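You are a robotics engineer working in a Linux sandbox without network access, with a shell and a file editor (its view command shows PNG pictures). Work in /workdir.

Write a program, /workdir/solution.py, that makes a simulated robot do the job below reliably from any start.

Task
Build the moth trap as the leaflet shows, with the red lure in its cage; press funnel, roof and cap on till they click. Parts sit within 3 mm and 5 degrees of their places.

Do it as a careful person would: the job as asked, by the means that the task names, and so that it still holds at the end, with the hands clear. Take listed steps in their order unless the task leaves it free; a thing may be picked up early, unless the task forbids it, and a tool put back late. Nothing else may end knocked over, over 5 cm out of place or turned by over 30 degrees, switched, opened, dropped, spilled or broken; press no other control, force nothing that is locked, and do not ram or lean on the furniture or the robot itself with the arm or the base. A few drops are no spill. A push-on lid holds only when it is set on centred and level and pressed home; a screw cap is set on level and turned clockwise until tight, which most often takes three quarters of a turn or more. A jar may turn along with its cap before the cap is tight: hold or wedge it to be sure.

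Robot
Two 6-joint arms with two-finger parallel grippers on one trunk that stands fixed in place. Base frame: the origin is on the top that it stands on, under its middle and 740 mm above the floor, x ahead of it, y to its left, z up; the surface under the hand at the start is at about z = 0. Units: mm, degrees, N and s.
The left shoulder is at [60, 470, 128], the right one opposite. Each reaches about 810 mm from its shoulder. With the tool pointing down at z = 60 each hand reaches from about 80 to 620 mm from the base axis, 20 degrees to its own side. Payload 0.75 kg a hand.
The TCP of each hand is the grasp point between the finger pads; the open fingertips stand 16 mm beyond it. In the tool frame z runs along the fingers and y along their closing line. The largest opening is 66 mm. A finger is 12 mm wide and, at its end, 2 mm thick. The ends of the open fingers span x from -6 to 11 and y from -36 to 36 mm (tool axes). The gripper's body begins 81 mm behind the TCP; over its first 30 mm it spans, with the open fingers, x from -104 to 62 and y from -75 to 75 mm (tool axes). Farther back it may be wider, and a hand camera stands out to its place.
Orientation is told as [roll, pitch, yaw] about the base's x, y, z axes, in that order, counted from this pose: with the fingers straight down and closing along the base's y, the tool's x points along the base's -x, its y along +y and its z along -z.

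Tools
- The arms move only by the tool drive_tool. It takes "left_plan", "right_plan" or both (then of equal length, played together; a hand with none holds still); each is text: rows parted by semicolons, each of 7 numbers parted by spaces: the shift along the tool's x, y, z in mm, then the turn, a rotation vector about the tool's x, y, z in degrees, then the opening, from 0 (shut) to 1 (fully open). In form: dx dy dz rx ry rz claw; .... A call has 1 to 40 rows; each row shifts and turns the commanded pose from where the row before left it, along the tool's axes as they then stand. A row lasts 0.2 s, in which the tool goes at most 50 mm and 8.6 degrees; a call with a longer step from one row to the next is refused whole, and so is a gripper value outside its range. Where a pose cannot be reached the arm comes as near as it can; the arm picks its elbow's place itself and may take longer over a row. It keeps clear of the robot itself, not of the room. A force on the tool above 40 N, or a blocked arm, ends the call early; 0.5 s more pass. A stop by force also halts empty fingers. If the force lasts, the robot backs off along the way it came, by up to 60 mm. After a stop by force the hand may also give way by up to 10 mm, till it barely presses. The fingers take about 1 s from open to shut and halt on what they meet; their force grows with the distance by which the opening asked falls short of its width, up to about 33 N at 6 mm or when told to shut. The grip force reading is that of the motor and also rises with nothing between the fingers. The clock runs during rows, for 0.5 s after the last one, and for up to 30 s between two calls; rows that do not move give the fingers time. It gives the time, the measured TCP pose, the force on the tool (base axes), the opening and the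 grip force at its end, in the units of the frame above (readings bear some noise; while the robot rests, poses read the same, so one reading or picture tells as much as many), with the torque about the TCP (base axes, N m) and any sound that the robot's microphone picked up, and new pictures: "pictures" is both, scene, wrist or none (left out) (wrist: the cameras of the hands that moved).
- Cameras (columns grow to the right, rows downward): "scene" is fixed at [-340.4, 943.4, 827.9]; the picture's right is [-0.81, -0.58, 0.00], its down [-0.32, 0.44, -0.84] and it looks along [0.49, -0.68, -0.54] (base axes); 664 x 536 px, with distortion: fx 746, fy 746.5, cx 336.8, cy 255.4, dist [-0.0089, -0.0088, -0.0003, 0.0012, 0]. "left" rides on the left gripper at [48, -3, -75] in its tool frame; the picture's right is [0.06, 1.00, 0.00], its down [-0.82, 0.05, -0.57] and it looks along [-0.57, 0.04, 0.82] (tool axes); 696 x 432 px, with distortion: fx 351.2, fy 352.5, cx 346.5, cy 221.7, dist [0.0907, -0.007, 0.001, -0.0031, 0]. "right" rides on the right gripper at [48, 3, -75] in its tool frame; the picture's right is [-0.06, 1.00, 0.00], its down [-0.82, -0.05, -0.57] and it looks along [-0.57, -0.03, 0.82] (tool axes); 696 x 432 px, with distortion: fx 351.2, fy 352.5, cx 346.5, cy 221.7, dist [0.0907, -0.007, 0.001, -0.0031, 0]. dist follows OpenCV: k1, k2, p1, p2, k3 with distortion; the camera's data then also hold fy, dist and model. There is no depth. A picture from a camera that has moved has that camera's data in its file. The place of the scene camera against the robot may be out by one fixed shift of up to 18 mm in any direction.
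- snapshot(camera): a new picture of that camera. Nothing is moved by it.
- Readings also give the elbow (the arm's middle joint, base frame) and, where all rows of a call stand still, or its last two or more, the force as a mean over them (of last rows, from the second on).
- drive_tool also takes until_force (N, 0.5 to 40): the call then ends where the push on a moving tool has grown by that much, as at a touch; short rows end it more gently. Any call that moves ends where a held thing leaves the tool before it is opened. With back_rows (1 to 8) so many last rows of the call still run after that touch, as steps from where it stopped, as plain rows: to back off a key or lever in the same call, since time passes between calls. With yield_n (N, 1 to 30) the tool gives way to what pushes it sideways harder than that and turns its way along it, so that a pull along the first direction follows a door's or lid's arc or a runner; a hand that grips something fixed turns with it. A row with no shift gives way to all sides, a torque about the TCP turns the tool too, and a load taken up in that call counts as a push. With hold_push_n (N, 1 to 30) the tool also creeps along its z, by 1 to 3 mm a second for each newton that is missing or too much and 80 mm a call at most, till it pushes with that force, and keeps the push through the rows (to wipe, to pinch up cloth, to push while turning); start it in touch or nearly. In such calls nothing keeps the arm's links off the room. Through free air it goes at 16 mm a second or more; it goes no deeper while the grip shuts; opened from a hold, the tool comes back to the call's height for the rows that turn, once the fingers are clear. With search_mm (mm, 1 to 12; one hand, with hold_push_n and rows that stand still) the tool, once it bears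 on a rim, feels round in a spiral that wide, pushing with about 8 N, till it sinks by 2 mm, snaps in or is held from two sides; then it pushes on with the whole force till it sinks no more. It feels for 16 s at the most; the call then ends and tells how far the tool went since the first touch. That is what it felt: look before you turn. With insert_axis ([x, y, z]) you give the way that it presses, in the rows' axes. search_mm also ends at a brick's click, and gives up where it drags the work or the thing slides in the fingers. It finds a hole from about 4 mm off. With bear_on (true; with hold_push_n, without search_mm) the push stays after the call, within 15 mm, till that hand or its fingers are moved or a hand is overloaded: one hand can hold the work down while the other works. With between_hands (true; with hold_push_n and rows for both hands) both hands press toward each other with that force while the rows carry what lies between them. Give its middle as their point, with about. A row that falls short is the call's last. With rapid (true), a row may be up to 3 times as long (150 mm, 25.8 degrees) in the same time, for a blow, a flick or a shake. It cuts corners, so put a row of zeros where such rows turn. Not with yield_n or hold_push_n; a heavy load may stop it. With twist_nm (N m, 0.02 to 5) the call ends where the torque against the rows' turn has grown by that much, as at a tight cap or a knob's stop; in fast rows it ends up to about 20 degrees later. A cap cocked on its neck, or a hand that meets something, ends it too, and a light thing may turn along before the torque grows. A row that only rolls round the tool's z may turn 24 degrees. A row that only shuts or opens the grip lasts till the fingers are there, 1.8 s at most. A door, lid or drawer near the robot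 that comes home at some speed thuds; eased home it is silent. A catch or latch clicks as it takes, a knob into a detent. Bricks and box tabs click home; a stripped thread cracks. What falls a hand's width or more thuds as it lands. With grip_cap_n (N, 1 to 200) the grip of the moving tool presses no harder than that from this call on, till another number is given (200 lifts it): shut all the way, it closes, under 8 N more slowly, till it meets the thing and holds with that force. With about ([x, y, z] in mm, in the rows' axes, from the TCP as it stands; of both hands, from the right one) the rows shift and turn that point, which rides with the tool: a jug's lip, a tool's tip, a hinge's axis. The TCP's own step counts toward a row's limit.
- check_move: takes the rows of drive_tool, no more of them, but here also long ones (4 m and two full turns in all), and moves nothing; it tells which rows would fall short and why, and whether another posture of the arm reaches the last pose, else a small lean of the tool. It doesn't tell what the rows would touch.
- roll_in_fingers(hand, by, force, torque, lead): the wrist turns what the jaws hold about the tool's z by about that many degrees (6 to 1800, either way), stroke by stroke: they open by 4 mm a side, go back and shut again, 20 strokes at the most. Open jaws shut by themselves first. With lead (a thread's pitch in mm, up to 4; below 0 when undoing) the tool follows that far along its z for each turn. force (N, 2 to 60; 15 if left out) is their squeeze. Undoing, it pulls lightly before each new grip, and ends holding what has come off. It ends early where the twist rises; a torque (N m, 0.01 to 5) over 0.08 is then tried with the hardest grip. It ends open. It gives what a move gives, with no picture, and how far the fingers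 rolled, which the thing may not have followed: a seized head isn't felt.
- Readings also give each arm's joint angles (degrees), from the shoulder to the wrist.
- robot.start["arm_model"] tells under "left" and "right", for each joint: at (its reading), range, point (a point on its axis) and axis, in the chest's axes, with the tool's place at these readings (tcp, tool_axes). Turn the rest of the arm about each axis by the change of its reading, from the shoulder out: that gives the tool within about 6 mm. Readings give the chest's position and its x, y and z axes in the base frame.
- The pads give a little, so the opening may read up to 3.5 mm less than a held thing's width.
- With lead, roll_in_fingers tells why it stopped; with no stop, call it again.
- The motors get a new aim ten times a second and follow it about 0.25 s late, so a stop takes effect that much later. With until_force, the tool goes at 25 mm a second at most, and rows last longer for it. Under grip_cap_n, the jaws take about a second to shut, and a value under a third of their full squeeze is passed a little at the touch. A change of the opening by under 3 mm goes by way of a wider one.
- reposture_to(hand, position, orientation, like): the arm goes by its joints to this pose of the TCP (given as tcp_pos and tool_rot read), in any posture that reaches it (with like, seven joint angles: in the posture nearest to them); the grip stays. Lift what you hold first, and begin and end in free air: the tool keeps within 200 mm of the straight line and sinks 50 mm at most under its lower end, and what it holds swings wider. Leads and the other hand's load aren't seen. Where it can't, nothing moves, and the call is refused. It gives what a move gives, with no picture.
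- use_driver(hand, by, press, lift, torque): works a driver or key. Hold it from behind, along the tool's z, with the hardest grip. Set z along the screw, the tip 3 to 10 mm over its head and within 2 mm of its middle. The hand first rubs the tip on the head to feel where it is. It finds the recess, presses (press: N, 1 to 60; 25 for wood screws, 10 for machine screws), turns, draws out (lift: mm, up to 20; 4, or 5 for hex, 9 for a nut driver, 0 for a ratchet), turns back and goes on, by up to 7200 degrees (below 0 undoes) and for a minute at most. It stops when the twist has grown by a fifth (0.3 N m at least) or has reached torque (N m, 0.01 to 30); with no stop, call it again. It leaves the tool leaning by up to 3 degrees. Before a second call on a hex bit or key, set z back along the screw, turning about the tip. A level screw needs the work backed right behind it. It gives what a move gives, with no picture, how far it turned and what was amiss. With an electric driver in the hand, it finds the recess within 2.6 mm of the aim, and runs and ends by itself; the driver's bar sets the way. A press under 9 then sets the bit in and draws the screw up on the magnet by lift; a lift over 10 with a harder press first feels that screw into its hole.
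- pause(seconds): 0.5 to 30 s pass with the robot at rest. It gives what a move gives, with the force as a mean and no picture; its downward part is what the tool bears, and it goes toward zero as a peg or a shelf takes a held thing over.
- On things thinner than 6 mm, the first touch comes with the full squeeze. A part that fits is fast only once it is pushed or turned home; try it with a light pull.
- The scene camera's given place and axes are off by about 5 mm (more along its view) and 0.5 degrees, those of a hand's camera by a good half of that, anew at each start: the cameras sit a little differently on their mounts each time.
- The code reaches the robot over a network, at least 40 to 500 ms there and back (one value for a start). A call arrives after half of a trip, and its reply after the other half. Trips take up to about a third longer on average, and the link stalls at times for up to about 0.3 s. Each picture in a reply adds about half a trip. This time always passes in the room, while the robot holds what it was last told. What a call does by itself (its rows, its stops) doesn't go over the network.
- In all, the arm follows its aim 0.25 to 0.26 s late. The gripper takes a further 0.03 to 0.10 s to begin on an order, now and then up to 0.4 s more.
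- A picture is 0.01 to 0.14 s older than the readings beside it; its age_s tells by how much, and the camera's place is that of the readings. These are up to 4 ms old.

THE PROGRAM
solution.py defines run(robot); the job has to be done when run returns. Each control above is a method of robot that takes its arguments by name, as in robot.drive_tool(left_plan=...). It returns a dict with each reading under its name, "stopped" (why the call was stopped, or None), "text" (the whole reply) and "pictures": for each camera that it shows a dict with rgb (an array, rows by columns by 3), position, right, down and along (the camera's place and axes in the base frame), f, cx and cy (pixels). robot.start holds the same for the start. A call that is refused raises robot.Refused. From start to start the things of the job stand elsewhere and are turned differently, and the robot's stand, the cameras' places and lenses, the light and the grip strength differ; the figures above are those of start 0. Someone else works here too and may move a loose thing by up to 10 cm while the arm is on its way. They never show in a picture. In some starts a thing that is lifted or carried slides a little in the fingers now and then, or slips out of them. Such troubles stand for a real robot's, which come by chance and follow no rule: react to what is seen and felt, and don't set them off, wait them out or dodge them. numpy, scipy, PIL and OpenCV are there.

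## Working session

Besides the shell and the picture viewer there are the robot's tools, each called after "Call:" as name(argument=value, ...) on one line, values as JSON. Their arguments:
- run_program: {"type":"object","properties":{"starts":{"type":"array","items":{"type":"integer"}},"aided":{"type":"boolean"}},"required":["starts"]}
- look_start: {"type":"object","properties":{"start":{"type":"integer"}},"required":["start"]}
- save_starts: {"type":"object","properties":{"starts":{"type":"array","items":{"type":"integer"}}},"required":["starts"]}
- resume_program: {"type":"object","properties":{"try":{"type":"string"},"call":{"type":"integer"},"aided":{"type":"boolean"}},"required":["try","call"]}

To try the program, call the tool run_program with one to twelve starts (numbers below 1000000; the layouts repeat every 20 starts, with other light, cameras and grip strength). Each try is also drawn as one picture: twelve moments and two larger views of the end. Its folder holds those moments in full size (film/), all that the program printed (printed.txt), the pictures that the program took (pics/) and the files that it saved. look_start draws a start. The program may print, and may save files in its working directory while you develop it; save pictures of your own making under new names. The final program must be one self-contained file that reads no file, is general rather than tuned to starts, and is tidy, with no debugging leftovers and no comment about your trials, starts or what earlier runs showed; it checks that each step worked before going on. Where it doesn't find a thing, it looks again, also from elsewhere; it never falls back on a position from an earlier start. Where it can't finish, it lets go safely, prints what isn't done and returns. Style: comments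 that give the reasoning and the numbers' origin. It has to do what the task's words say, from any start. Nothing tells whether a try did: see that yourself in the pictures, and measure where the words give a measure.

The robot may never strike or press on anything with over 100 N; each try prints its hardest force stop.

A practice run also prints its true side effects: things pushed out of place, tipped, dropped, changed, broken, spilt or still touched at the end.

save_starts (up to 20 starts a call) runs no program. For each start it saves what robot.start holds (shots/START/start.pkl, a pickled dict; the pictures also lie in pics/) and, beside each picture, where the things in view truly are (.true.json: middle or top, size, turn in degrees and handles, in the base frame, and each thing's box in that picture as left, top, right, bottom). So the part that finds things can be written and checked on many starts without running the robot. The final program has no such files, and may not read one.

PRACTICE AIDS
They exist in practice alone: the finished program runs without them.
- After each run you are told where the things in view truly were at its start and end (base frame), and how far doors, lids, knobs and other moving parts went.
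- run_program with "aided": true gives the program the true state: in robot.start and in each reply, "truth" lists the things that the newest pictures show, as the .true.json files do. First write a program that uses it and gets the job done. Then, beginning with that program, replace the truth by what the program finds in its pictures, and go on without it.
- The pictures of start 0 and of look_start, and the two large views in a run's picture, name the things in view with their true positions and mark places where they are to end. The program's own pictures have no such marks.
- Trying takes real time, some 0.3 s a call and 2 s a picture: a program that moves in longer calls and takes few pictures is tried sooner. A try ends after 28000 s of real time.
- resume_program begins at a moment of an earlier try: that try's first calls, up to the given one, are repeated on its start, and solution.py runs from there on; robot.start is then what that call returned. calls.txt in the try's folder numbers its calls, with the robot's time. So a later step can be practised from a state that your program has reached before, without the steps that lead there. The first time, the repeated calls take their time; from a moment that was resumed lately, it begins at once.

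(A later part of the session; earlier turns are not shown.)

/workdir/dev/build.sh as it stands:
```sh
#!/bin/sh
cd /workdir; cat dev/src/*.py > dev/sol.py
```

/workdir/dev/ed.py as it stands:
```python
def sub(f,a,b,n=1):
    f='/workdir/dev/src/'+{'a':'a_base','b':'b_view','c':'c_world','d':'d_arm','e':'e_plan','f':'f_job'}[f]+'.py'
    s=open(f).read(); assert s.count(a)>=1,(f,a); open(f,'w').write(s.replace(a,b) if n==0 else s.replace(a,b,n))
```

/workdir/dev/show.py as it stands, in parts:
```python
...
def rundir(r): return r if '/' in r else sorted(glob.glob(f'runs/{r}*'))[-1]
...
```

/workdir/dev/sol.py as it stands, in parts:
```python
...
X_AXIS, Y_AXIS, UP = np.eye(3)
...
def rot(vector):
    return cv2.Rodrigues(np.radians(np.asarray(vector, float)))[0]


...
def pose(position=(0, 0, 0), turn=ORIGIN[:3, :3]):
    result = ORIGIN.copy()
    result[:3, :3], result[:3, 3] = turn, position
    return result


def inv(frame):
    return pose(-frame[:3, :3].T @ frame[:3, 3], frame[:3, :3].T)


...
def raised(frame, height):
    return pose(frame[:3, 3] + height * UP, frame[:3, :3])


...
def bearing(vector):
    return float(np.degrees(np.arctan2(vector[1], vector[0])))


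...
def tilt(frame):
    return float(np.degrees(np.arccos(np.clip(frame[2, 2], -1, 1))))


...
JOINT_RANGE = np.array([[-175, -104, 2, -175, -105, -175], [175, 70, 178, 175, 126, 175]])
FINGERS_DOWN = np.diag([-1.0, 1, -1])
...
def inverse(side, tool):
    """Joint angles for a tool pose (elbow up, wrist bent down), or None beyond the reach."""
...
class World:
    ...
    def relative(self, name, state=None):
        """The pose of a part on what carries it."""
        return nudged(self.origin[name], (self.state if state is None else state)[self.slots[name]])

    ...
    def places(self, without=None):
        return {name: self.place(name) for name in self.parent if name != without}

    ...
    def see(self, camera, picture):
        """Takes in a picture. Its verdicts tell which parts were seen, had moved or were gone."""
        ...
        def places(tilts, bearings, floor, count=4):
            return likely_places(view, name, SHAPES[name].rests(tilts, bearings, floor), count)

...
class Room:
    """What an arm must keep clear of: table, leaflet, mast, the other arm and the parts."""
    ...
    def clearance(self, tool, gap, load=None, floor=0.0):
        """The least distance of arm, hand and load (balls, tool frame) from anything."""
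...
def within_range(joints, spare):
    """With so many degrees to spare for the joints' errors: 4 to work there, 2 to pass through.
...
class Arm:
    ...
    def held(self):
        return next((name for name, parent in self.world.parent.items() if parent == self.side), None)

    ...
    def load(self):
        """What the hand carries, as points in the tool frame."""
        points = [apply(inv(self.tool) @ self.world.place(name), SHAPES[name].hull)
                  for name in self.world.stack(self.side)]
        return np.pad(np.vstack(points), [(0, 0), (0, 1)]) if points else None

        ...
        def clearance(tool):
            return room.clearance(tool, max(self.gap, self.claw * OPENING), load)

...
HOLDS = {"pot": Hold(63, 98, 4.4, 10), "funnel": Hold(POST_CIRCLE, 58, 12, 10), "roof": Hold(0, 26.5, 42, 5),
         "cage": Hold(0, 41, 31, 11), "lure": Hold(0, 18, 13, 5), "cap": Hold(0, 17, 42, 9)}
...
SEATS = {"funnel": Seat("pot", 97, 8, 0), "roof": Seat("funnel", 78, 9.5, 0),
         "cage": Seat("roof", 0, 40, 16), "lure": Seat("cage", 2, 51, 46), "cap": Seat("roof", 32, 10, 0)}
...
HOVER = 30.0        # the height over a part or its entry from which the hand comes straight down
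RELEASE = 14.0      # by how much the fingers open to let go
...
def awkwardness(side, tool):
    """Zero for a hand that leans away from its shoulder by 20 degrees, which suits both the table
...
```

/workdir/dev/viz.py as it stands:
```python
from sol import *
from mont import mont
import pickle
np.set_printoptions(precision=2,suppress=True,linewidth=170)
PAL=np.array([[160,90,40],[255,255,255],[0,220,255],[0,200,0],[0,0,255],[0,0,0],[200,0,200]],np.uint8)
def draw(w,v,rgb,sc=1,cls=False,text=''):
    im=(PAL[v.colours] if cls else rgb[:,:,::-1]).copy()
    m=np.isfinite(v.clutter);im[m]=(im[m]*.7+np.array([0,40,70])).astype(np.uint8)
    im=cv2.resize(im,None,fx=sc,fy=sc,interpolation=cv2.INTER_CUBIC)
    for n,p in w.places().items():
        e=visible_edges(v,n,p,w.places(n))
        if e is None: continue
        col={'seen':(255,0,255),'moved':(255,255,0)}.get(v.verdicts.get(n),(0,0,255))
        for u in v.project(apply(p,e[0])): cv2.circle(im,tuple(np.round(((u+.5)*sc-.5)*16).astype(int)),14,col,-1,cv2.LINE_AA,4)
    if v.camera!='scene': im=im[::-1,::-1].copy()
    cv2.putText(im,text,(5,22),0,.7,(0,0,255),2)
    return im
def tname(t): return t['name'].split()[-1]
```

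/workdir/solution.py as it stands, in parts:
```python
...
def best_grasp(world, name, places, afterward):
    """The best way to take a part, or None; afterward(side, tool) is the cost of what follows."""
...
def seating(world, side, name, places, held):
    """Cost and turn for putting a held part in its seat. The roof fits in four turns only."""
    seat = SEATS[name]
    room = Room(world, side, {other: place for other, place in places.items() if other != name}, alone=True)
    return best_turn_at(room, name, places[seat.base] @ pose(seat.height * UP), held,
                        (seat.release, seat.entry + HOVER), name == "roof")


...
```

```bash
cd /workdir; cat dev/src/c_world.py
```

```text
# ----------------------------------------------------------------------------
# What is where. One Kalman filter holds the errors of both arms, those of the
# cameras and the parts' poses, so that every picture also calibrates the arm.
# ----------------------------------------------------------------------------

MOUNT_SPREAD = np.array([2.8, 1.5, 2.8, 0.3, 0.3, 0.3])     # as told of the hand cameras
DRIFT_SPREAD = np.array([0.6, 0.6, 0.6, 0.08, 0.08, 0.08])  # what the arm's model leaves over
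ARM_SPREAD = np.r_[0.8, 0.8, 1.2, 2, 2, 3,      # zero errors of the joints; 2 to 6 degrees in all
                   3, 3, 1.5, 0.4, 0.4,         # shift and tilt of the arm's foot
                   1, 1,                        # lengths of the two long links
                   0.3, 0.3,                    # sag of shoulder and elbow, stretched out level
                   DRIFT_SPREAD, MOUNT_SPREAD]
DRIFT, MOUNT = slice(15, 21), slice(21, 27)
SCENE_SPREAD = np.array([12, 12, 12, 0.5, 0.5, 0.5])
MEASURED = ("seen", "moved")
SURPRISE = 30.0     # a squared error that is far beyond chance for six degrees of freedom


def least_error(view, shape, place):
    """Covariance of a fitted pose however many edges there are: model and lens are only so good.

    Distance and lean toward the camera show only in the size and the ellipses of the outline.
    """
    middle = place[:3, :3] @ shape.middle
    sight = place[:3, 3] + middle - view.pose[:3, 3]
    pixel = norm(sight) / view.focal[0]
    share = (0.15 + 0.3 * pixel) / shape.radius     # the outline's error against its size
    nod = share * np.cross(sight, place[:3, 2]) / norm(sight)
    modes = np.array([[*sight * max(share / 3, 1 / view.focal[0]), 0, 0, 0],
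                      [*np.cross(middle, nod), *np.degrees(nod)]])
    return modes.T @ modes + np.diag(spread_of(0.1 + 0.2 * pixel, 8 / shape.radius, 0.15) ** 2)


class World:
    def __init__(self, start):
        self.slots, spreads = {}, []
        for name, spread in [("left", ARM_SPREAD), ("right", ARM_SPREAD), ("scene", SCENE_SPREAD),
                             *[(name, np.ones(6)) for name in SHAPES]]:
            self.slots[name] = len(spreads) + np.arange(len(spread))
            spreads.extend(spread)
        self.state, self.cov = np.zeros(len(spreads)), np.diag(np.square(spreads))
        self.parent, self.origin = {}, {}       # a part rides on a hand, a part or the table (None)
        self.joints, self.read, self.gap = {}, {}, {}
        self.catches = 0                        # those heard to snap shut, less those heard to pop open
        self.note(start)
        self.given_mount = {side: inv(self.read[side]) @ View(side, start["pictures"][side]).given
                            for side in SIDES}
        self.mount_known = set()
        self.tones = {camera: [] for camera in start["pictures"]}
        self.leaflet = None
        self.lost = set()                       # parts that are no longer where they were last seen
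        self.strayed = set()                    # parts that have been lost at some time
        self.askew = set()                      # fallen parts that may lie on others, in any pose
        self.grasps = {side: [] for side in SIDES}      # the tool poses that have been tried

    def hear(self, reply):
        heard = reply.get("heard") or ""
        self.catches += heard.count("snap") - heard.count("pop")
        return heard

    def note(self, reply):
        """Takes over the readings of a reply."""
        for side in SIDES:
            if side + "_tcp_pos" not in reply:
                continue
            roll, pitch, yaw = reply[side + "_tool_rot"]
            read = pose(reply[side + "_tcp_pos"],
                        rot(yaw * UP) @ rot(pitch * Y_AXIS) @ rot(roll * X_AXIS) @ FINGERS_DOWN)
            # What the model leaves over changes with the posture, over some 200 mm or 50 degrees.
            way = norm(between(self.read.get(side, read), read) * [1, 1, 1, 4, 4, 4])
            keep, slot = np.exp(-(way + 3) / 200), self.slots[side][DRIFT]
            self.state[slot] *= keep
            self.cov[slot] *= keep
            self.cov[:, slot] *= keep
            self.cov[slot, slot] += (1 - keep ** 2) * DRIFT_SPREAD ** 2
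            self.read[side], self.gap[side] = read, reply[side + "_finger_gap"]
            self.joints[side] = np.delete(reply[side + "_joint angles"], 2)     # the third is a dummy

    def true_tool(self, side, read, joints, state):
        error = state[self.slots[side]]
        lever = np.sin(np.radians([joints[1] + 11, joints[1] + joints[2]]))
        bent = joints + error[:6] + np.r_[0, error[13] * lever.mean(), error[14] * lever[1], 0, 0, 0]
        foot = pose(SHOULDER[side])
        foot = nudged(foot, np.r_[error[6:11], 0]) @ inv(foot)
        # The joints read to 0.1 degrees only, so they give just the correction to the finer pose.
        tool = foot @ forward(side, bent, error[11:13])[2] @ inv(forward(side, joints)[2]) @ read
        return nudged(tool, error[DRIFT])

    def reading_for(self, side, tool):
        """What the arm must read for its tool to be truly there."""
        read = tool
        for _ in range(3):
            joints = inverse(side, read)
            joints = self.joints[side] if joints is None else joints
            read = read @ inv(self.true_tool(side, read, joints, self.state)) @ tool
        return read

    def place(self, name, state=None):
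        """The true pose of a hand or a part."""
        state = self.state if state is None else state
        if name is None:
            return np.eye(4)
        if name in SIDES:
            return self.true_tool(name, self.read[name], self.joints[name], state)
        return self.place(self.parent[name], state) @ self.relative(name, state)

    def relative(self, name, state=None):
        """The pose of a part on what carries it."""
        return nudged(self.origin[name], (self.state if state is None else state)[self.slots[name]])

    def mount(self, side, state):
        return nudged(self.given_mount[side], state[self.slots[side][MOUNT]])

    def camera(self, view, state):
        if view.camera == "scene":
            return nudged(view.given, state[self.slots["scene"]])
        return self.place(view.camera, state) @ self.mount(view.camera, state)

    def chain(self, name):
        """The part and all that carries it."""
        return [name] + (self.chain(self.parent[name]) if self.parent.get(name) else [])

    def stack(self, name):
        """All the parts that ride on this hand or part, and the part itself."""
        return [other for other in self.parent if name in self.chain(other)]

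    def places(self, without=None):
        return {name: self.place(name) for name in self.parent if name != without}

    def jacobian(self, function, names):
        """Of a function of the state that depends on these hands, cameras and parts only."""
        index = np.unique(np.concatenate([self.slots[name] for name in names]))
        result = slopes(lambda step: function(self.state + np.bincount(index, step, len(self.state))),
                        len(index))
        full = np.zeros((len(result), len(self.state)))
        full[:, index] = result
        return full

    def free(self, name):
        """Whether the part can shift and turn in all ways, not just slide on the table."""
        return bool(self.parent[name]) or name in self.askew

    def put(self, name, parent, relative, spread, askew=False):
        """Forgets what was known of a part and starts afresh."""
        slot = self.slots[name]
        self.parent[name], self.origin[name] = parent, relative
        self.askew = self.askew | {name} if askew else self.askew - {name}
        self.state[slot] = self.cov[slot] = self.cov[:, slot] = 0
        self.loosen(name, spread)

    def loosen(self, name, spread):
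        """Allows for a part having shifted; in a hand it turns about the pads."""
        slot = self.slots[name]
        lever = self.relative(name)[:3, 3] - TIP / 2 if self.parent[name] in SIDES else np.zeros(3)
        self.cov[np.ix_(slot, slot)] += pivoted(spread * (1 if self.free(name) else ON_TABLE), lever)

    def lose(self, name):
        """Until it is seen again, a loose part is taken to lie on the table below its last place."""
        self.put(name, None, SHAPES[name].settled(self.place(name)), spread_of(20, 3, 20), name in MARKED)
        self.lost.add(name)
        self.strayed.add(name)

    def doubt(self, name, base):
        """The standard error, across the level, of where one hand or part is against another."""
        jacobian = self.jacobian(lambda state: (self.place(name, state) - self.place(base, state))[:2, 3],
                                 self.chain(name) + self.chain(base))
        return np.sqrt(np.linalg.eigvalsh(jacobian @ self.cov @ jacobian.T)[-1])

    def correct(self, jacobian, innovation, noise):
        gain = self.cov @ jacobian.T @ np.linalg.inv(jacobian @ self.cov @ jacobian.T + noise)
        self.state = self.state + gain @ innovation
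        self.cov = self.cov - gain @ jacobian @ self.cov
        self.cov = (self.cov + self.cov.T) / 2

    def measure_mount(self, view):
        side, shifts = view.camera, 1.5 * np.diag(MOUNT_SPREAD)[:3]
        for guess in (np.zeros(6), *shifts, *-shifts):
            step = fit_mount(view, self.given_mount[side], self.gap[side], guess)
            if step is not None:
                slot = self.slots[side][MOUNT]
                self.correct(np.eye(len(self.state))[slot], step - self.state[slot],
                             np.diag(spread_of(0.4, 0.2, 0.2) ** 2))
                self.mount_known.add(side)
                return

    def open_view(self, camera, picture):
        view = View(camera, picture)
        if camera in SIDES and camera not in self.mount_known and self.gap[camera] > 60:
            self.measure_mount(view)
        view.pose = self.camera(view, self.state)
        balls = [link for side in SIDES if side != camera
                 for link in arm_balls(side, self.joints[side], self.place(side), self.gap[side])]
        view.hide_balls(np.vstack([MAST, *ARM_FEET.values(), *balls]))
        if camera in SIDES:
            view.hide_fingers(self.mount(camera, self.state), self.gap[camera])
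        view.robot = np.isfinite(view.clutter)
        if self.leaflet is not None:
            view.hide_balls(moved(self.leaflet, LEAFLET_BALLS))
        view.sort_colours(self.tones[camera])
        return view

    def look(self, robot, camera):
        reply = robot.snapshot(camera=camera)
        self.hear(reply)
        return self.see(camera, reply["pictures"][camera])

    def see(self, camera, picture):
        """Takes in a picture. Its verdicts tell which parts were seen, had moved or were gone."""
        view = self.open_view(camera, picture)
        view.verdicts = {}
        for name in SHAPES:     # the large ones first: they tell most about the camera's pose
            if name in self.parent:
                view.verdicts[name] = self.track(view, name)
        for name in SHAPES:
            root, verdict = self.chain(name)[-1], view.verdicts.get(name)
            if root in SIDES or self.shows(view.verdicts, root):
                self.lost.discard(root)
                continue
            if verdict == "gone":
                self.lost.add(root)
                self.strayed.add(root)
            # A large part may have been moved far and still cover much of its old place.
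            wanted = name not in self.parent or root in self.lost or name not in SMALL and verdict != "hidden"
            if wanted and self.search(view, name):
                view.verdicts[name] = "moved"
                self.lost.discard(root)
        for name in ("cage", "cap"):
            if (name in self.strayed and self.parent[name] != "roof" and view.verdicts.get(name) in MEASURED
                    and wrong_way_up(view, name, self.place(name), self.places(name))):
                place, shape = SHAPES[name].reversed(self.relative(name)), SHAPES[name]
                self.put(name, self.parent[name], place if self.free(name) else shape.settled(place),
                         spread_of(3, 5, 5), name in self.askew)
                view.verdicts[name] = "moved"
                print("   REVERSED", name)  # DEV
        return view

    def shows(self, verdicts, root):
        """Whether this part, or one that rides on it, was measured."""
        return any(verdicts.get(name) in MEASURED for name in self.stack(root))

    def track(self, view, name):
        """Measures a part near where it is thought to be.

        It is "seen" there or has "moved"; where its edges can't be measured, its colour tells
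        whether it is "there" or "gone". None means that the picture doesn't tell, though the place
        is not "hidden".
        """
        shape, expected, others = SHAPES[name], self.place(name), self.places(name)
        shown, agrees, spills, _ = Match(view, name, expected, others).judge()
        if shown < 0.1:
            return "hidden"
        by_colour = ("gone" if shown > 0.4 and agrees < 0.55 else
                     "there" if shown > 0.3 and agrees > 0.85 and spills < 0.15 else None)
        names = [view.camera] + self.chain(name)

        def apparent(state):    # a wrong camera pose looks like a displaced part
            return view.pose @ inv(self.camera(view, state)) @ self.place(name, state)

        jacobian = self.jacobian(lambda state: between(expected, apparent(state)), names)

        def weigh(fit):
            """The fit as a measurement, and its squared distance from what was expected, in standard errors."""
            rows, innovation = fit.rows @ jacobian, fit.values - fit.rows @ between(fit.pose, expected)
            noise = np.eye(len(rows)) + fit.rows @ least_error(view, shape, fit.pose) @ fit.rows.T
            distance = innovation @ np.linalg.solve(rows @ self.cov @ rows.T + noise, innovation)
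            return (rows, innovation, noise), distance

        tight = 4 * jacobian @ self.cov @ jacobian.T + 0.3 ** 2 * np.eye(6)
        # The fit must be free to show a part that was pushed or has slid in the fingers.
        spread = tight + np.diag((spread_of(4, 3, 3) if self.free(name) else spread_of(15, 1, 3) * ON_TABLE) ** 2)
        scale = view.focal[0] / norm(apply(expected, shape.middle) - view.pose[:3, 3])
        reach = np.clip(scale * np.sqrt(np.linalg.eigvalsh(spread[:3, :3])[-1]), 5, 60)
        start = slide_to_match(view, name, expected, others, spread, reach)
        shown, agrees, spills, _ = Match(view, name, start, others).judge()
        fit = fit_edges(view, name, start, others, spread) if agrees > 0.6 and spills < 0.4 else None
        root, verdict = self.chain(name)[-1], "seen"
        if root in SIDES and share_of(fit) < 0.8 and agrees > 0.6:     # it may have swung far about the pads
            swung = spread + pivoted(spread_of(0, 12, 12), start[:3, 3] - apply(self.place(root), TIP / 2))
            wide = fit_from_afar(view, name, start, others, swung)
            view.notes = getattr(view, 'notes', []) + [(name, 'wide', round(share_of(fit), 2), round(share_of(wide), 2), 0)]  # DEV
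            fit = wide if share_of(wide) > max(share_of(fit) + 0.15, 0.8) else fit
        share, surprising = share_of(fit), fit and weigh(fit)[1] > SURPRISE
        view.notes = getattr(view, 'notes', []) + [(name, round(shown, 2), round(agrees, 2), round(spills, 2), round(share, 2), fit and round(weigh(fit)[1], 1))]  # DEV
        if (surprising or share < 0.8) and by_colour != "gone":
            # So free a fit may also lock onto shading; one from the expected place comes first.
            near = fit_edges(view, name, expected, others, tight)
            view.notes += [(name, 'near', round(near[3], 2), round(weigh(near)[1], 1))] if near else []  # DEV
            needed = max(share - 0.2, 0.5) if surprising and share > 0.5 else max(share, 0.7)
            if share_of(near) > needed and weigh(near)[1] < SURPRISE:
                fit, share, surprising = near, near.share, False
        if share < 0.5:
            return by_colour
        if surprising:
            if not (shown > 0.3 and share > 0.65 if root in SIDES else shown > 0.5 and share > 0.8):
                return None
            verdict = "moved"
            for size in (1, 2, 4, 8, 15):   # no more is forgotten than it takes to explain the picture
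                if weigh(fit)[1] > SURPRISE / 3:
                    self.loosen(name if root in SIDES else root, spread_of(size, size, size))
        self.correct(*weigh(fit)[0])
        view.pose = self.camera(view, self.state)
        return verdict

    def candidates(self, view, name, height):
        """Places where the part might be, each with whether it would lie askew there."""
        def places(tilts, bearings, floor, count=4):
            return likely_places(view, name, SHAPES[name].rests(tilts, bearings, floor), count)

        if name in MARKED and name in self.askew:       # it may lean on anything, up to the posts' tips
            return [(place, True) for floor in (0, 85, 170) for tilts in ([0, 25], [50, 80])
                    for place in places(tilts, 12, floor, 2)]
        tilts = [0]
        if name in self.lost and name not in MARKED:    # it may have toppled; the lure's ends are alike
            tilts = SHAPES[name].rest_tilts[:2 if name == "lure" else 3]
        found = [(place, False) for angle in tilts for place in places([angle], 18, height)]
        if name in self.lost and name in SMALL and "roof" in self.parent:
            top = apply(self.place("roof"), 16 * UP)
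            found += [(place, True) for angle in tilts for place in places([angle], 18, top[2])
                      if norm((place[:3, 3] - top)[:2]) < SHAPES["roof"].radius]
        return found

    def search(self, view, name):
        """Looks for a part anywhere in the picture. Tells whether it was found."""
        root = self.chain(name)[-1]
        on_root = inv(self.place(root)) @ self.place(name) if root != name else ORIGIN
        others = {other: place for other, place in self.places().items()
                  if self.chain(other)[-1] not in {root, *self.lost}}
        # Others move things by 10 cm at most.
        near = self.place(name) if name in self.parent and root not in self.lost else None
        fits = [(try_place(view, name, place, others, askew), askew)
                for place, askew in self.candidates(view, name, on_root[2, 3])
                if near is None or norm((place - near)[:2, 3]) < 130]
        fit, askew = max(fits, key=lambda item: item[0].support if item[0] else 0, default=(None, False))
        if share_of(fit) < (0.5 if near is None else 0.75):     # it takes a good fit to give up a known place
            return False
        before = dict(self.parent), dict(self.origin), self.askew, self.state.copy(), self.cov.copy()
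        place = fit.pose if askew else SHAPES[root].settled(fit.pose @ inv(on_root))
        self.put(root, None, place, spread_of(25, 8, 8), askew)
        if self.track(view, name) in MEASURED:
            return True
        self.parent, self.origin, self.askew, self.state, self.cov = before
        return False
```

```bash
cd /workdir; sed -n 70,125p runs/065_start139/log.txt | cut -c1-200; echo ------; grep -n -B12 -A6 "as it is held" runs/061_start110/log.txt | cut -c1-200; echo -----;  grep -n -B12 -A6 "as it is held" runs/062_start108/log.txt | cut -c1-200; cat dev/xdev.py | head -80; ls runs/065_start139
```

```text
   press 3 [-0.9 -1.7 -0.2 -0.2 -0.1  0. ] [1.5, 4.5, 2.5] snap
  #34 c99 t185 left roof:s(-1,0,0)
   seated seen [-0.5 -1.4  0.3 -0.  -0.1 -0. ]
STEP cage
   plan cage (np.float64(5.0), 'right', 40, 0, 66.0)
  #35 c102 t195 right pot:t(-0,0,-1) funnel:s(-0,0,-0) roof:s(-0,0,-0) cage:s(-2,-0,-1)
   settle 1 [-0.  -0.4 -3.  -0.4 -0.1 -0.1] 0.4
  #36 c105 t198 right pot:s(-0,1,-0) funnel:s(-0,0,-0) cage:s(-2,-0,-1)
   settle 1 [-0.5 -0.5 -1.5 -0.1  0.3 -0.1] 0.7
  #37 c108 t202 right pot:s(-0,1,-1) funnel:s(-0,0,-0) cage:s(-2,-1,-1) lure:s(-1,0,-0)
   settle 1 [-0.8 -0.6 -1.4 -0.4  0.1 -0.3] 1.4
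   grip True [ 0.8  0.6  1.4  0.4 -0.1  0.3] 1.4
  #38 c114 t210 right funnel:s(-0,0,-0) cage:s(-2,-0,-0)
Trouble: the cage can't be brought to its seat as it is held.
  #39 c115 t210 right funnel:s(-0,0,-0) cage:s(-2,-0,-0)
  #40 c117 t216 right cage:s(-2,-1,-1) lure:s(-1,0,-0)
   settle 1 [-1.1 -1.3 -1.9 -0.   0.3 -0.3] -0.7
   put 6 [-0.1  2.5  0.1 -0.4  0.7  0.3] 11.3
  #41 c126 t228 right funnel:s(0,0,-0) roof:s(0,0,-0) cage:s(-1,-0,-1) lure:s(-1,1,-0)
STEP cage
   plan cage (np.float64(4.4), 'left', 40, 0, 66.0)
  #42 c130 t242 left cage:s(-1,-0,-1)
   settle 3 [ 1.9 -0.4  8.2 -0.5  0.2  0.1] -0.8
  #43 c135 t248 left cage:s(-1,-0,-1)
   settle 3 [-0.3 -0.1 -2.2  0.1  0.3 -0. ] 0.3
  #44 c140 t254 left cage:s(-1,0,-1)
   settle 3 [ 1.4 -2.4 10.6 -0.9 -0.3 -0.1] -2.4
   grip False [ -1.4   2.4 -10.6   0.9   0.3   0.1] -2.4
  #45 c147 t264 right roof:s(0,0,-0) cap:s(-1,-0,-0) cage:s(-1,-1,-1)
   plan cage (np.float64(5.0), 'right', 40, 0, 66.0)
  #46 c151 t278 right cage:s(-1,-0,-1) lure:s(-1,1,-0)
   settle 0 [-1.3  0.1  0.8  0.2  0.   0.2] 2.2
  #47 c153 t280 right cage:s(-1,-0,-1) lure:s(-1,1,-0)
   settle 0 [-1.   0.1  0.1  0.3  0.1 -0.1] 1.2
  #48 c155 t282 right cage:s(-1,-1,-1) lure:s(-1,1,-0)
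   settle 0 [-0.8  0.6 -0.6 -0.1  0.   0. ] 0.5
   grip True [ 0.8 -0.6  0.6  0.1 -0.  -0. ] 0.5
  #49 c160 t289 right cage:s(-1,-1,-0) lure:s(-1,1,-0)
Trouble: the cage can't be brought to its seat as it is held.
  #50 c161 t289 right cage:s(-1,-1,-0) lure:s(-1,1,-0)
  #51 c163 t291 right cage:s(-2,-0,-0) lure:s(-1,1,-0)
   settle 0 [ 0.2 -0.3  0.3  0.1  0.   0.2] 1.6
   put 6 [ 1.9  2.3  0.1 -0.4  0.4 -0.1] 9.6
  #52 c171 t303 right cage:s(-1,0,-0) lure:s(-0,1,-0)
STEP cage
   plan cage (np.float64(5.0), 'right', 40, 0, 66.0)
  #53 c174 t311 right funnel:s(0,0,-0) roof:s(0,0,-0) cage:g(97,2,-0) lure:s(-0,1,-0)
  #54 c177 t316 scene funnel:s(0,0,-0) roof:s(0,0,-0) cap:s(-1,-0,-0) cage:m(-1,1,-1) lure:s(-0,1,-0)
  #55 c179 t321 right pot:s(0,1,-0) funnel:t(0,0,-0) cap:s(-1,-0,-0) cage:s(-1,0,-1) lure:s(-0,1,-0)
   plan cage (3.3, 'left', 40, 0, 66.0)
  #56 c182 t332 left cage:s(-1,-0,-1)
   settle 0 [-0.8  0.7 -1.5  0.   0.2  0.2] 1.1
  #57 c184 t335 left cage:s(-1,-0,-1)
   settle 3 [ 0.3 -0.1  4.8 -0.3  0.1 -0. ] -1.4
  #58 c189 t340 left cage:s(-1,1,-1)
   settle 3 [-0.  -0.4  2.   0.  -0.1  0.1] -1.3
------
112-  #55 c156 t275 right pot:g(214,-410,-181) roof:s(1,-6,0) cap:s(3,-5,-0) cage:s(2,-4,-1) lure:s(4,-4,-0)
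113-  #56 c158 t281 right roof:s(1,-6,0)
114-  #57 c160 t286 right pot:g(214,-410,-181) roof:s(1,-6,0) cap:s(3,-5,-0) cage:s(2,-4,-1) lure:s(4,-4,-0)
115-  #58 c162 t293 right
116-  #59 c164 t301 right pot:g(214,-410,-181) roof:s(1,-6,0) cage:s(2,-4,-1) lure:s(4,-4,-0)
117-  #60 c167 t314 right roof:s(1,-6,0) cage:s(2,-4,-1) lure:s(4,-4,-0)
118-  #61 c169 t321 right
119-  #62 c172 t332 right roof:s(1,-6,0)
120-  #63 c174 t335 right cage:s(2,-5,-1)
121-  #64 c177 t348 right
122-  #65 c179 t354 right pot:g(214,-409,-181)
123-  #66 c183 t376 right pot:m(-177,-819,-175) roof:s(1,-6,0)
124:Trouble: the funnel can't be brought to its seat as it is held.
125-  #67 c184 t376 left funnel:s(5,-3,2)
126-! c187 t393 stopped in row 23 (left hand): the force on the tool passed its limit at 45 N (the readings are from after the stop) None left [321.0, 236.5, 148.5] 11.0
127-Trouble: the left arm was stopped (stopped in row 23 (left hand): the force on the tool passed its limit at 45 N (the readings are from after the stop); the commanded pose is now the measured one)
128-  #68 c188 t393 left funnel:m(5,-5,1)
129-! c189 t396 stopped in row 8 (left hand): the force on the tool passed its limit at 44 N (the readings are from after the stop) None left [333.3, 240.0, 147.5] 11.0
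130-Trouble: the left arm was stopped (stopped in row 8 (left hand): the force on the tool passed its limit at 44 N (the readings are from after the stop); the commanded pose is now the measured one).
-----
233-   press 11 [-0.5 -0.2  0.1 -0.6  0.2  0.3] [0.4, -1.1, 16.7] 
234-   press 12 [-0.3 -0.  -0.4 -0.5  0.2  0.3] [-0.8, -0.5, 20.7] 
235-   press 13 [-0.5  0.1 -0.9 -0.6  0.3  0.3] [-0.2, 0.3, 19.6] 
236-   press 14 [-0.3 -0.5 -2.4 -0.9  0.2 -0. ] [0.0, 1.5, 21.0] 
237-   press 15 [-0.4 -0.7 -6.  -1.4  0.4  0.1] [-0.7, 1.2, 23.2] 
238-   press 16 [-0.3 -0.7 -6.  -1.4  0.5  0.3] [-0.9, -0.3, 24.4] 
239-! c312 t584 None pop right [147.1, 63.2, 266.6] 40.4
240-  #92 c313 t584 right roof:s(-4,-1,0) cap:s(-6,-2,2) cage:s(-4,-1,0)
241-  #93 c314 t584 left roof:s(-4,-1,0) cap:s(-5,-1,1) cage:s(-4,-1,0)
242-   doubt 0.31 [  9.7   0.7  13.9 152.1 -48.1 -54.1]
243-   pull cap False [-0.5 -1.2  0.   0.   0.   0.7]
244-The cap did not go in.
245:Trouble: the cap can't be brought to its seat as it is held.
246-  #94 c316 t586 right roof:s(-4,-1,0) cap:s(-5,-1,1) cage:s(-4,-1,0)
247-  #95 c319 t600 right cap:s(-7,-3,1)
248-   settle 0 [-0.8 -1.1 -0.3 -0.5  0.1 -0.1] 1.0
249-   put 3 [0.5 1.  2.7 0.3 0.4 0.1] 14.6
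250-  #96 c326 t609 right cap:s(-6,-2,-0)
251-  #97 c329 t617 left roof:s(-4,-1,0) cap:s(-6,-2,-0) cage:s(-5,-1,0)


import sys; sys.path.insert(0,'/workdir/dev')
from rec import Rec
_run=run
def run(robot):
    import traceback
    robot=Rec(robot,globals())
    try: _run(robot)
    except Exception as e:
        print('  '+traceback.format_exc().replace('\n','\n  '));robot.short.insert(0,'CRASH '+repr(e)[:100])
    finally: robot.finish()
calls.txt
film
film.png
log.txt
moves.txt
pics
printed.txt
solution.py
w
```

```bash
cd /workdir; cat dev/replay.py; cat dev/rec.py; ls runs/065_start139/w | head; cat dev/t42.py | head -40
```

```text
# replay of the held phases of recorded runs with the present code (loosening approximated)
from show import *
import sol,os
def phases(run,part):
    n=len(glob.glob(run+'/w/*.pkl'));cur=[];out=[]
    for i in range(n):
        d=pickle.load(open(f'{run}/w/{i:03d}.pkl','rb'));b=pickle.loads(d['before'])
        if b['parent'].get(part) in SIDES: cur.append(i)
        elif cur: out.append(cur);cur=[]
    return out+([cur] if cur else [])
def sync(w,b):
    for s in SIDES:
        read=b.read[s];way=norm(between(w.read[s],read)*[1,1,1,4,4,4])
        keep,slot=np.exp(-(way+6)/200),w.slots[s][DRIFT]
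        w.state[slot]*=keep;w.cov[slot]*=keep;w.cov[:,slot]*=keep;w.cov[slot,slot]+=(1-keep**2)*DRIFT_SPREAD**2
        w.read[s],w.gap[s],w.joints[s]=read,b.gap[s],b.joints[s]
def replay(run,idx,part,verbose=False):
    w=None;res=[]
    for i in idx:
        b,d,pic=load(run,i)
        if w is None: w=b;side=w.parent[part]
        else:
            way=norm(between(w.read[side],b.read[side])[:3]);sync(w,b)
            if d['camera']==side:
                k=1.5 if way>60 else .6;w.loosen(part,spread_of(k,k,k))
                if part!='pot': w.loosen('pot',spread_of(k,k,k))
        v=w.see(d['camera'],pic);nt=[x for x in getattr(v,'notes',[]) if x[0]==part]
        rel=w.relative(part);res.append((i,d['camera']==side,v.verdicts.get(part),nt[0][-1] if nt else None,rel[:3,3].copy(),rel[:3,2].copy()))
        if verbose: print(i,'own' if d['camera']==side else 'oth',v.verdicts.get(part),nt and nt[0][1:],rel[:3,3],rel[:3,2]*57.3,round(w.doubt(part,side),2))
    return res
def summary(runs,part):
    S={True:[],False:[]};J=[];none=0
    for run in runs:
        for idx in phases(run,part):
            r=replay(run,idx[:14],part)
            for x in r:
                if x[3] is not None: S[x[1]].append(x[3])
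                else: none+=1
            P=np.array([x[4] for x in r]);J+=list(np.linalg.norm(P[2:]-np.median(P,0),axis=1))
    q=lambda a:np.percentile(a,[50,80,95,100]).round(1) if len(a) else ''
    print(part,'own',len(S[True]),q(S[True]),'other',len(S[False]),q(S[False]),'none',none,'scatter',q(J),flush=True)
if __name__=='__main__':
    if len(sys.argv)>3:
        run=rundir(sys.argv[1])
        for idx in phases(run,sys.argv[2]): print('--');replay(run,idx[:int(sys.argv[3])],sys.argv[2],True)
    else:
        for p in sys.argv[2].split(','): summary(sorted(glob.glob(f'runs/{sys.argv[1]}*')),p)
# dev-only recorder: dumps the world before every picture; the log goes to log.txt
import pickle,cv2,numpy as np,os,time,builtins
np.set_printoptions(precision=1,suppress=True,linewidth=200)
class Rec:
    def __init__(s,robot,mod):
        s._r=robot;s.start=robot.start;s.Refused=robot.Refused;s.truth={};s.n=0;s.k=0;s.t=0;s.t0=time.time();s.mod=mod
        s._t(robot.start);os.makedirs('w',exist_ok=True);s.f=open('log.txt','w');s.g=open('moves.txt','w');s.short=[];s.w=None
        def pr(*a,**k):
            builtins.print(*a,**k,file=s.f,flush=True);t=' '.join(map(str,a))
            if not t.startswith((' ','STEP')): s.short.append(f'[c{s.n}] {t}')
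        mod['print']=s.pr=pr
        W=mod['World'];W._see=W.see
        def see(w,camera,pic,*a,**k):
            s.w=w;p=dict(pic);p['rgb']=cv2.imencode('.png',pic['rgb'])[1]
            before=pickle.dumps(w.__dict__)
            v=W._see(w,camera,pic,*a,**k)
            pickle.dump(dict(before=before,camera=camera,pic=p,truth=s.truth,args=(a,k),call=s.n),open(f'w/{s.k:03d}.pkl','wb'))
            out=[]
            for n,vd in v.verdicts.items():
                if vd in (None,'hidden'): continue
                e=''
                if n in s.truth and n in w.parent and s.fresh:
                    e='(%.0f,%.0f,%.0f)'%tuple(mod['apply'](w.place(n),mod['SHAPES'][n].middle)-s.truth[n]['centre'])
                out.append(f'{n}:{vd[0]}{e}')
            pr(f'  #{s.k} c{s.n} t{s.t:.0f} {camera}',*out);s.k+=1
            return v
        W.see=see
    def _t(s,r):
        s.fresh=bool(r.get('truth'));s.t=r.get('time_s',s.t)
        if s.fresh: s.truth={t['name'].split()[-1]:t for t in r['truth']}
    def __getattr__(s,name):
        f=getattr(s._r,name)
        def call(*a,**k):
            r=f(*a,**k);s.n+=1;s._t(r)
            for sd in('left','right'):
                if sd+'_plan' in k:
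                    rows=np.array([[float(x) for x in row.split()] for row in k[sd+'_plan'].split(';')])
                    ro,pi,ya=r[sd+'_tool_rot'];R=s.mod['rot'];M=R([0,0,ya])@R([0,pi,0])@R([ro,0,0])@np.diag([-1,1,-1.])
                    builtins.print(f'c{s.n} t{s.t:.0f}',sd[0],len(rows),M@rows[:,:3].sum(0),'at',np.array(r[sd+'_tcp_pos']),np.array(r[sd+'_tool_rot']),'F',np.array(r[sd+'_ft_force']),'g',r[sd+'_finger_gap'],r[sd+'_finger_force'],r.get('heard') or '',{x:v for x,v in k.items() if 'plan' not in x} or '',file=s.g,flush=True)
            if r.get('stopped') or r.get('heard'):
                sd=[x for x in('left','right') if x+'_plan' in k][:1] or ['left']
                s.pr(f"{'  ' if 'snap' in (r.get('heard') or '') and not r.get('stopped') else ''}! c{s.n} t{s.t:.0f}",(r.get('stopped') or '').split(';')[0] or None,r.get('heard'),sd[0],r.get(sd[0]+'_tcp_pos'),r.get(sd[0]+'_finger_gap'))
            return r
        return call
    def finish(s):
        if s.w is not None and s.w.leaflet is not None: s.pr('  leaflet',s.mod['apply'](s.w.leaflet,[96.5,0,0]),s.mod['bearing'](s.w.leaflet[:3,0])-90)
        s.pr(f'  end: {s.k} pictures, {time.time()-s.t0:.0f} s real, {time.process_time():.0f} s cpu')
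        for t in [t for t in s.short if "held thing" not in t][:5]: builtins.print(t[:130].replace('; the commanded pose is now the measured one',''))
000.pkl
001.pkl
002.pkl
003.pkl
004.pkl
005.pkl
006.pkl
007.pkl
008.pkl
009.pkl
# every "moved" verdict of a part that was not lost: prior error, posterior error, evidence
from show import *
import re
for run in sys.argv[1:]:
  run=rundir(run)
  for l in open(run+'/log.txt'):
    m=re.match(r'  #(\d+) ',l)
    if not m or ':m' not in l: continue
    i=int(m.group(1))
    w,d,pic=load(run,i)
    prior={n:apply(w.place(n),SHAPES[n].middle) for n in w.parent if w.chain(n)[-1] not in w.lost}
    held={n:w.chain(n)[-1] in SIDES for n in w.parent}
    if not any(f'{n}:m' in l for n in prior): continue
    v=w.see(d['camera'],pic)
    for n in prior:
        if v.verdicts.get(n)!='moved' or n not in d['truth']: continue
        t=np.array(d['truth'][n]['centre']);b=apply(w.place(n),SHAPES[n].middle)
        e0,e1=norm(prior[n]-t),norm(b-t)
        tr=[x for x in getattr(v,'tried',[]) if x[0]==n]
        tr=max(tr,key=lambda x:x[2])[2:4] if tr else ''
        print('BAD' if e1>e0+1 else '   ',run[5:],i,d['camera'][0],n,'H' if held[n] else '',f'{e0:.1f}->{e1:.1f}',str([tuple(x[1:]) for x in v.notes if x[0]==n]).replace('np.float64','').replace('(','').replace(')',';'),tr and (int(tr[0]),tr[1].tolist()),flush=True)
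```

```bash
cd /workdir; cat dev/show.py | head -30; cat dev/mk.sh; cat > dev/t43.py <<'EOF'
from show import *
import sol
def why(run,i,name):
    w,d,pic=load(rundir(run),i);w.see(d['camera'],pic)
    side=w.parent[name];held=w.relative(name);seat=SEATS[name];places=w.places()
    print(run,i,side,held[:3,3],tilt(held@pose(turn=FINGERS_DOWN)))
    room=Room(w,side,{o:p for o,p in places.items() if o!=name},alone=True)
    goal=places[seat.base]@pose(seat.height*UP);width=HOLDS[name].width
    for turn in np.arange(90,450,15)-bearing(held[1,:3]):
        tools=[raised(goal@pose(turn=rot(turn*UP)),h)@inv(held) for h in (seat.release,seat.entry+HOVER)]
        a=max(awkwardness(side,t) for t in tools)
        if a<np.inf: print('  ',round(turn),round(a,1),round(room.clearance(tools[1],width),1),[round(room.clearance(tools[0],g,floor=-2),1) for g in (width,width+RELEASE)])
why('065_start139',38,'cage');why('065_start139',49,'cage')
EOF
python dev/t43.py; grep -n -B3 "as it is held" runs/055_start1010/log.txt
```

```text
# usage: show.py run "[indices]" cols scale [mode]   mode: o overlay (default), r raw, c classes
from viz import *
import sys,glob
def load(run,i):
    d=pickle.load(open(f'{run}/w/{i:03d}.pkl','rb'));w=World.__new__(World);w.grasps={s:[] for s in SIDES};w.askew=set();w.strayed=set();w.catches=0;w.__dict__.update(pickle.loads(d['before']))
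    if not hasattr(w,'tones'): w.tones={c:[t] for c,t in w.tone.items()}
    pic=dict(d['pic']);pic['rgb']=cv2.imdecode(pic['rgb'],1)
    return w,d,pic
def rundir(r): return r if '/' in r else sorted(glob.glob(f'runs/{r}*'))[-1]
if __name__=='__main__':
    run=rundir(sys.argv[1]);ims=[];mode=sys.argv[5] if len(sys.argv)>5 else 'o'
    for i in eval(sys.argv[2]):
        w,d,pic=load(run,i)
        if 'r' in mode:
            im=pic['rgb'][:,:,::-1];im=(im if d['camera']=='scene' else im[::-1,::-1]).copy();cv2.putText(im,str(i),(5,22),0,.7,(0,0,255),2);ims.append(im)
        if 'o' in mode or 'c' in mode:
            v=w.see(d['camera'],pic,*d['args'][0],**d['args'][1]);print(i,v.verdicts,str(getattr(v,'notes','')).replace('np.float64',''))
            if 'o' in mode: ims.append(draw(w,v,pic['rgb'],text=str(i)))
            if 'c' in mode: ims.append(draw(w,v,pic['rgb'],cls=True,text=str(i)))
    mont(ims,int(sys.argv[3]),sc=float(sys.argv[4]))
#!/bin/sh
# builds solution.py from the sources plus an experiment tail
cd /workdir; sh dev/build.sh; cat dev/sol.py $1 > solution.py
065_start139 38 right [29.82 -0.45 37.4 ] 39.73324854483832
065_start139 49 right [30.03  0.18 37.3 ] 37.66423148100762
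135-   settle 3 [ 0.2  0.7  1.9  0.4 -0.   0.1] -1.5
136-   grip True [-0.2 -0.7 -1.9 -0.4  0.  -0.1] -1.5
137-  #64 c216 t470 right lure:s(3,-1,-0)
138:Trouble: the lure can't be brought to its seat as it is held.
```

```bash
cd /workdir; cat > dev/t43.py <<'EOF'
from show import *
import sol
def why(run,i,name):
    w,d,pic=load(rundir(run),i);w.see(d['camera'],pic)
    side=w.parent[name];held=w.relative(name);seat=SEATS[name];places=w.places()
    print(run,i,side,held[:3,3],tilt(held@pose(turn=FINGERS_DOWN)),places['pot'][:3,3])
    room=Room(w,side,{o:p for o,p in places.items() if o!=name},alone=True)
    goal=places[seat.base]@pose(seat.height*UP);width=HOLDS[name].width
    for turn in np.arange(90,450,15)-bearing(held[1,:3]):
        tools=[raised(goal@pose(turn=rot(turn*UP)),h)@inv(held) for h in (seat.release,seat.entry+HOVER)]
        js=[inverse(side,t) for t in tools]
        if js[0] is not None and js[1] is not None and (within_range(js[0],-3) and within_range(js[1],-3)): print(round(turn),js[0],js[1])
print(JOINT_RANGE)
why('065_start139',38,'cage');why('065_start139',49,'cage');why('055_start1010',64,'lure')
EOF
python dev/t43.py
```

```text
[[-175 -104    2 -175 -105 -175]
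 [ 175   70  178  175  126  175]]
065_start139 38 right [29.82 -0.45 37.4 ] 39.73324854483832 [325.75 102.44  -0.  ]
-17 [ 67.84  31.54  50.71 -10.04  59.28  16.39] [67.84 36.95 30.51 -8.98 73.88 13.73]
-2 [64.02 30.82 51.93  3.96 57.76 -5.45] [64.02 35.7  32.78  3.52 72.02 -4.42]
13 [ 60.35  33.33  47.65  16.93  62.9  -26.03] [ 60.35  40.67  23.6   15.31  78.97 -21.13]
065_start139 49 right [30.03  0.18 37.3 ] 37.66423148100762 [326.19 102.62  -0.  ]
29 [64.02 33.44 46.6   3.55 62.52 -5.14] [64.02 42.46 19.21  3.19 80.86 -4.01]
055_start1010 64 right [ 7.74  0.03 21.03] 40.57993689955382 [396.36 -63.06   0.  ]
-45 [ 65.57  31.35  50.39 -40.75  94.82  83.66] [ 65.57  33.95  39.04 -41.57 101.41  77.84]
-30 [ 64.81  22.24  65.25 -38.89  80.37  75.27] [ 64.81  23.15  57.08 -38.35  86.04  70.71]
-15 [ 62.77  15.22  75.84 -35.29  67.22  63.35] [ 62.77  15.53  68.69 -33.88  72.85  59.23]
0 [ 59.36  10.03  83.17 -27.96  55.69  46.8 ] [ 59.36  10.05  76.45 -26.11  61.65  43.24]
15 [ 54.78   6.89  87.38 -14.93  47.43  24.03] [ 54.78   6.78  80.84 -13.59  53.88  21.92]
30 [49.56  6.08 88.44  2.99 45.05 -3.82] [49.56  5.94 81.94  2.7  51.69 -3.38]
45 [ 44.48   7.69  86.31  19.76  49.62 -30.49] [ 44.48   7.61  79.73  18.12  55.93 -27.78]
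60 [ 40.25  11.55  81.04  30.79  59.22 -51.11] [ 40.25  11.64  74.22  29.01  65.06 -47.32]
75 [ 37.29  17.36  72.65  36.65  71.4  -65.95] [ 37.29  17.83  65.26  35.5   77.01 -61.71]
90 [ 35.7   25.    60.83  39.48  84.96 -76.64] [ 35.7   26.28  52.    39.3   90.79 -71.85]
105 [ 35.33  35.16  43.76  41.23 100.09 -83.78] [ 35.33  39.51  28.98  42.98 107.84 -76.58]
```

```bash
cd /workdir/dev; python - <<'EOF'
from ed import sub
sub('e','''def seating(world, side, name, places, held):
    """Cost and turn for putting a held part in its seat. The roof fits in four turns only."""''','''def seating(world, side, name, places, held, spare=0):
    """Cost and turn for putting a held part in its seat, with spare mm of reach left over it.

    The roof fits in four turns only.
    """''')
sub('e','''(seat.release, seat.entry + HOVER), name == "roof")''','''(seat.release, seat.entry + HOVER + spare), name == "roof")''')
sub('e','''    """The best grasp with which a part can go straight into its seat, or None."""
    return best_grasp(world, name, places, lambda side, tool: seating(
        world, side, name, places, inv(tool) @ places[name])[0])''','''    """The best grasp with which a part can go straight into its seat, or None.

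    It will hang a few millimetres and degrees otherwise than planned, which may take up 10 mm of reach.
    """
    return best_grasp(world, name, places, lambda side, tool: seating(
        world, side, name, places, inv(tool) @ places[name], spare=10)[0])''')
EOF
cd /workdir; sh dev/mk.sh dev/xdev.py; python -m py_compile solution.py
```

```text
(no output)
```

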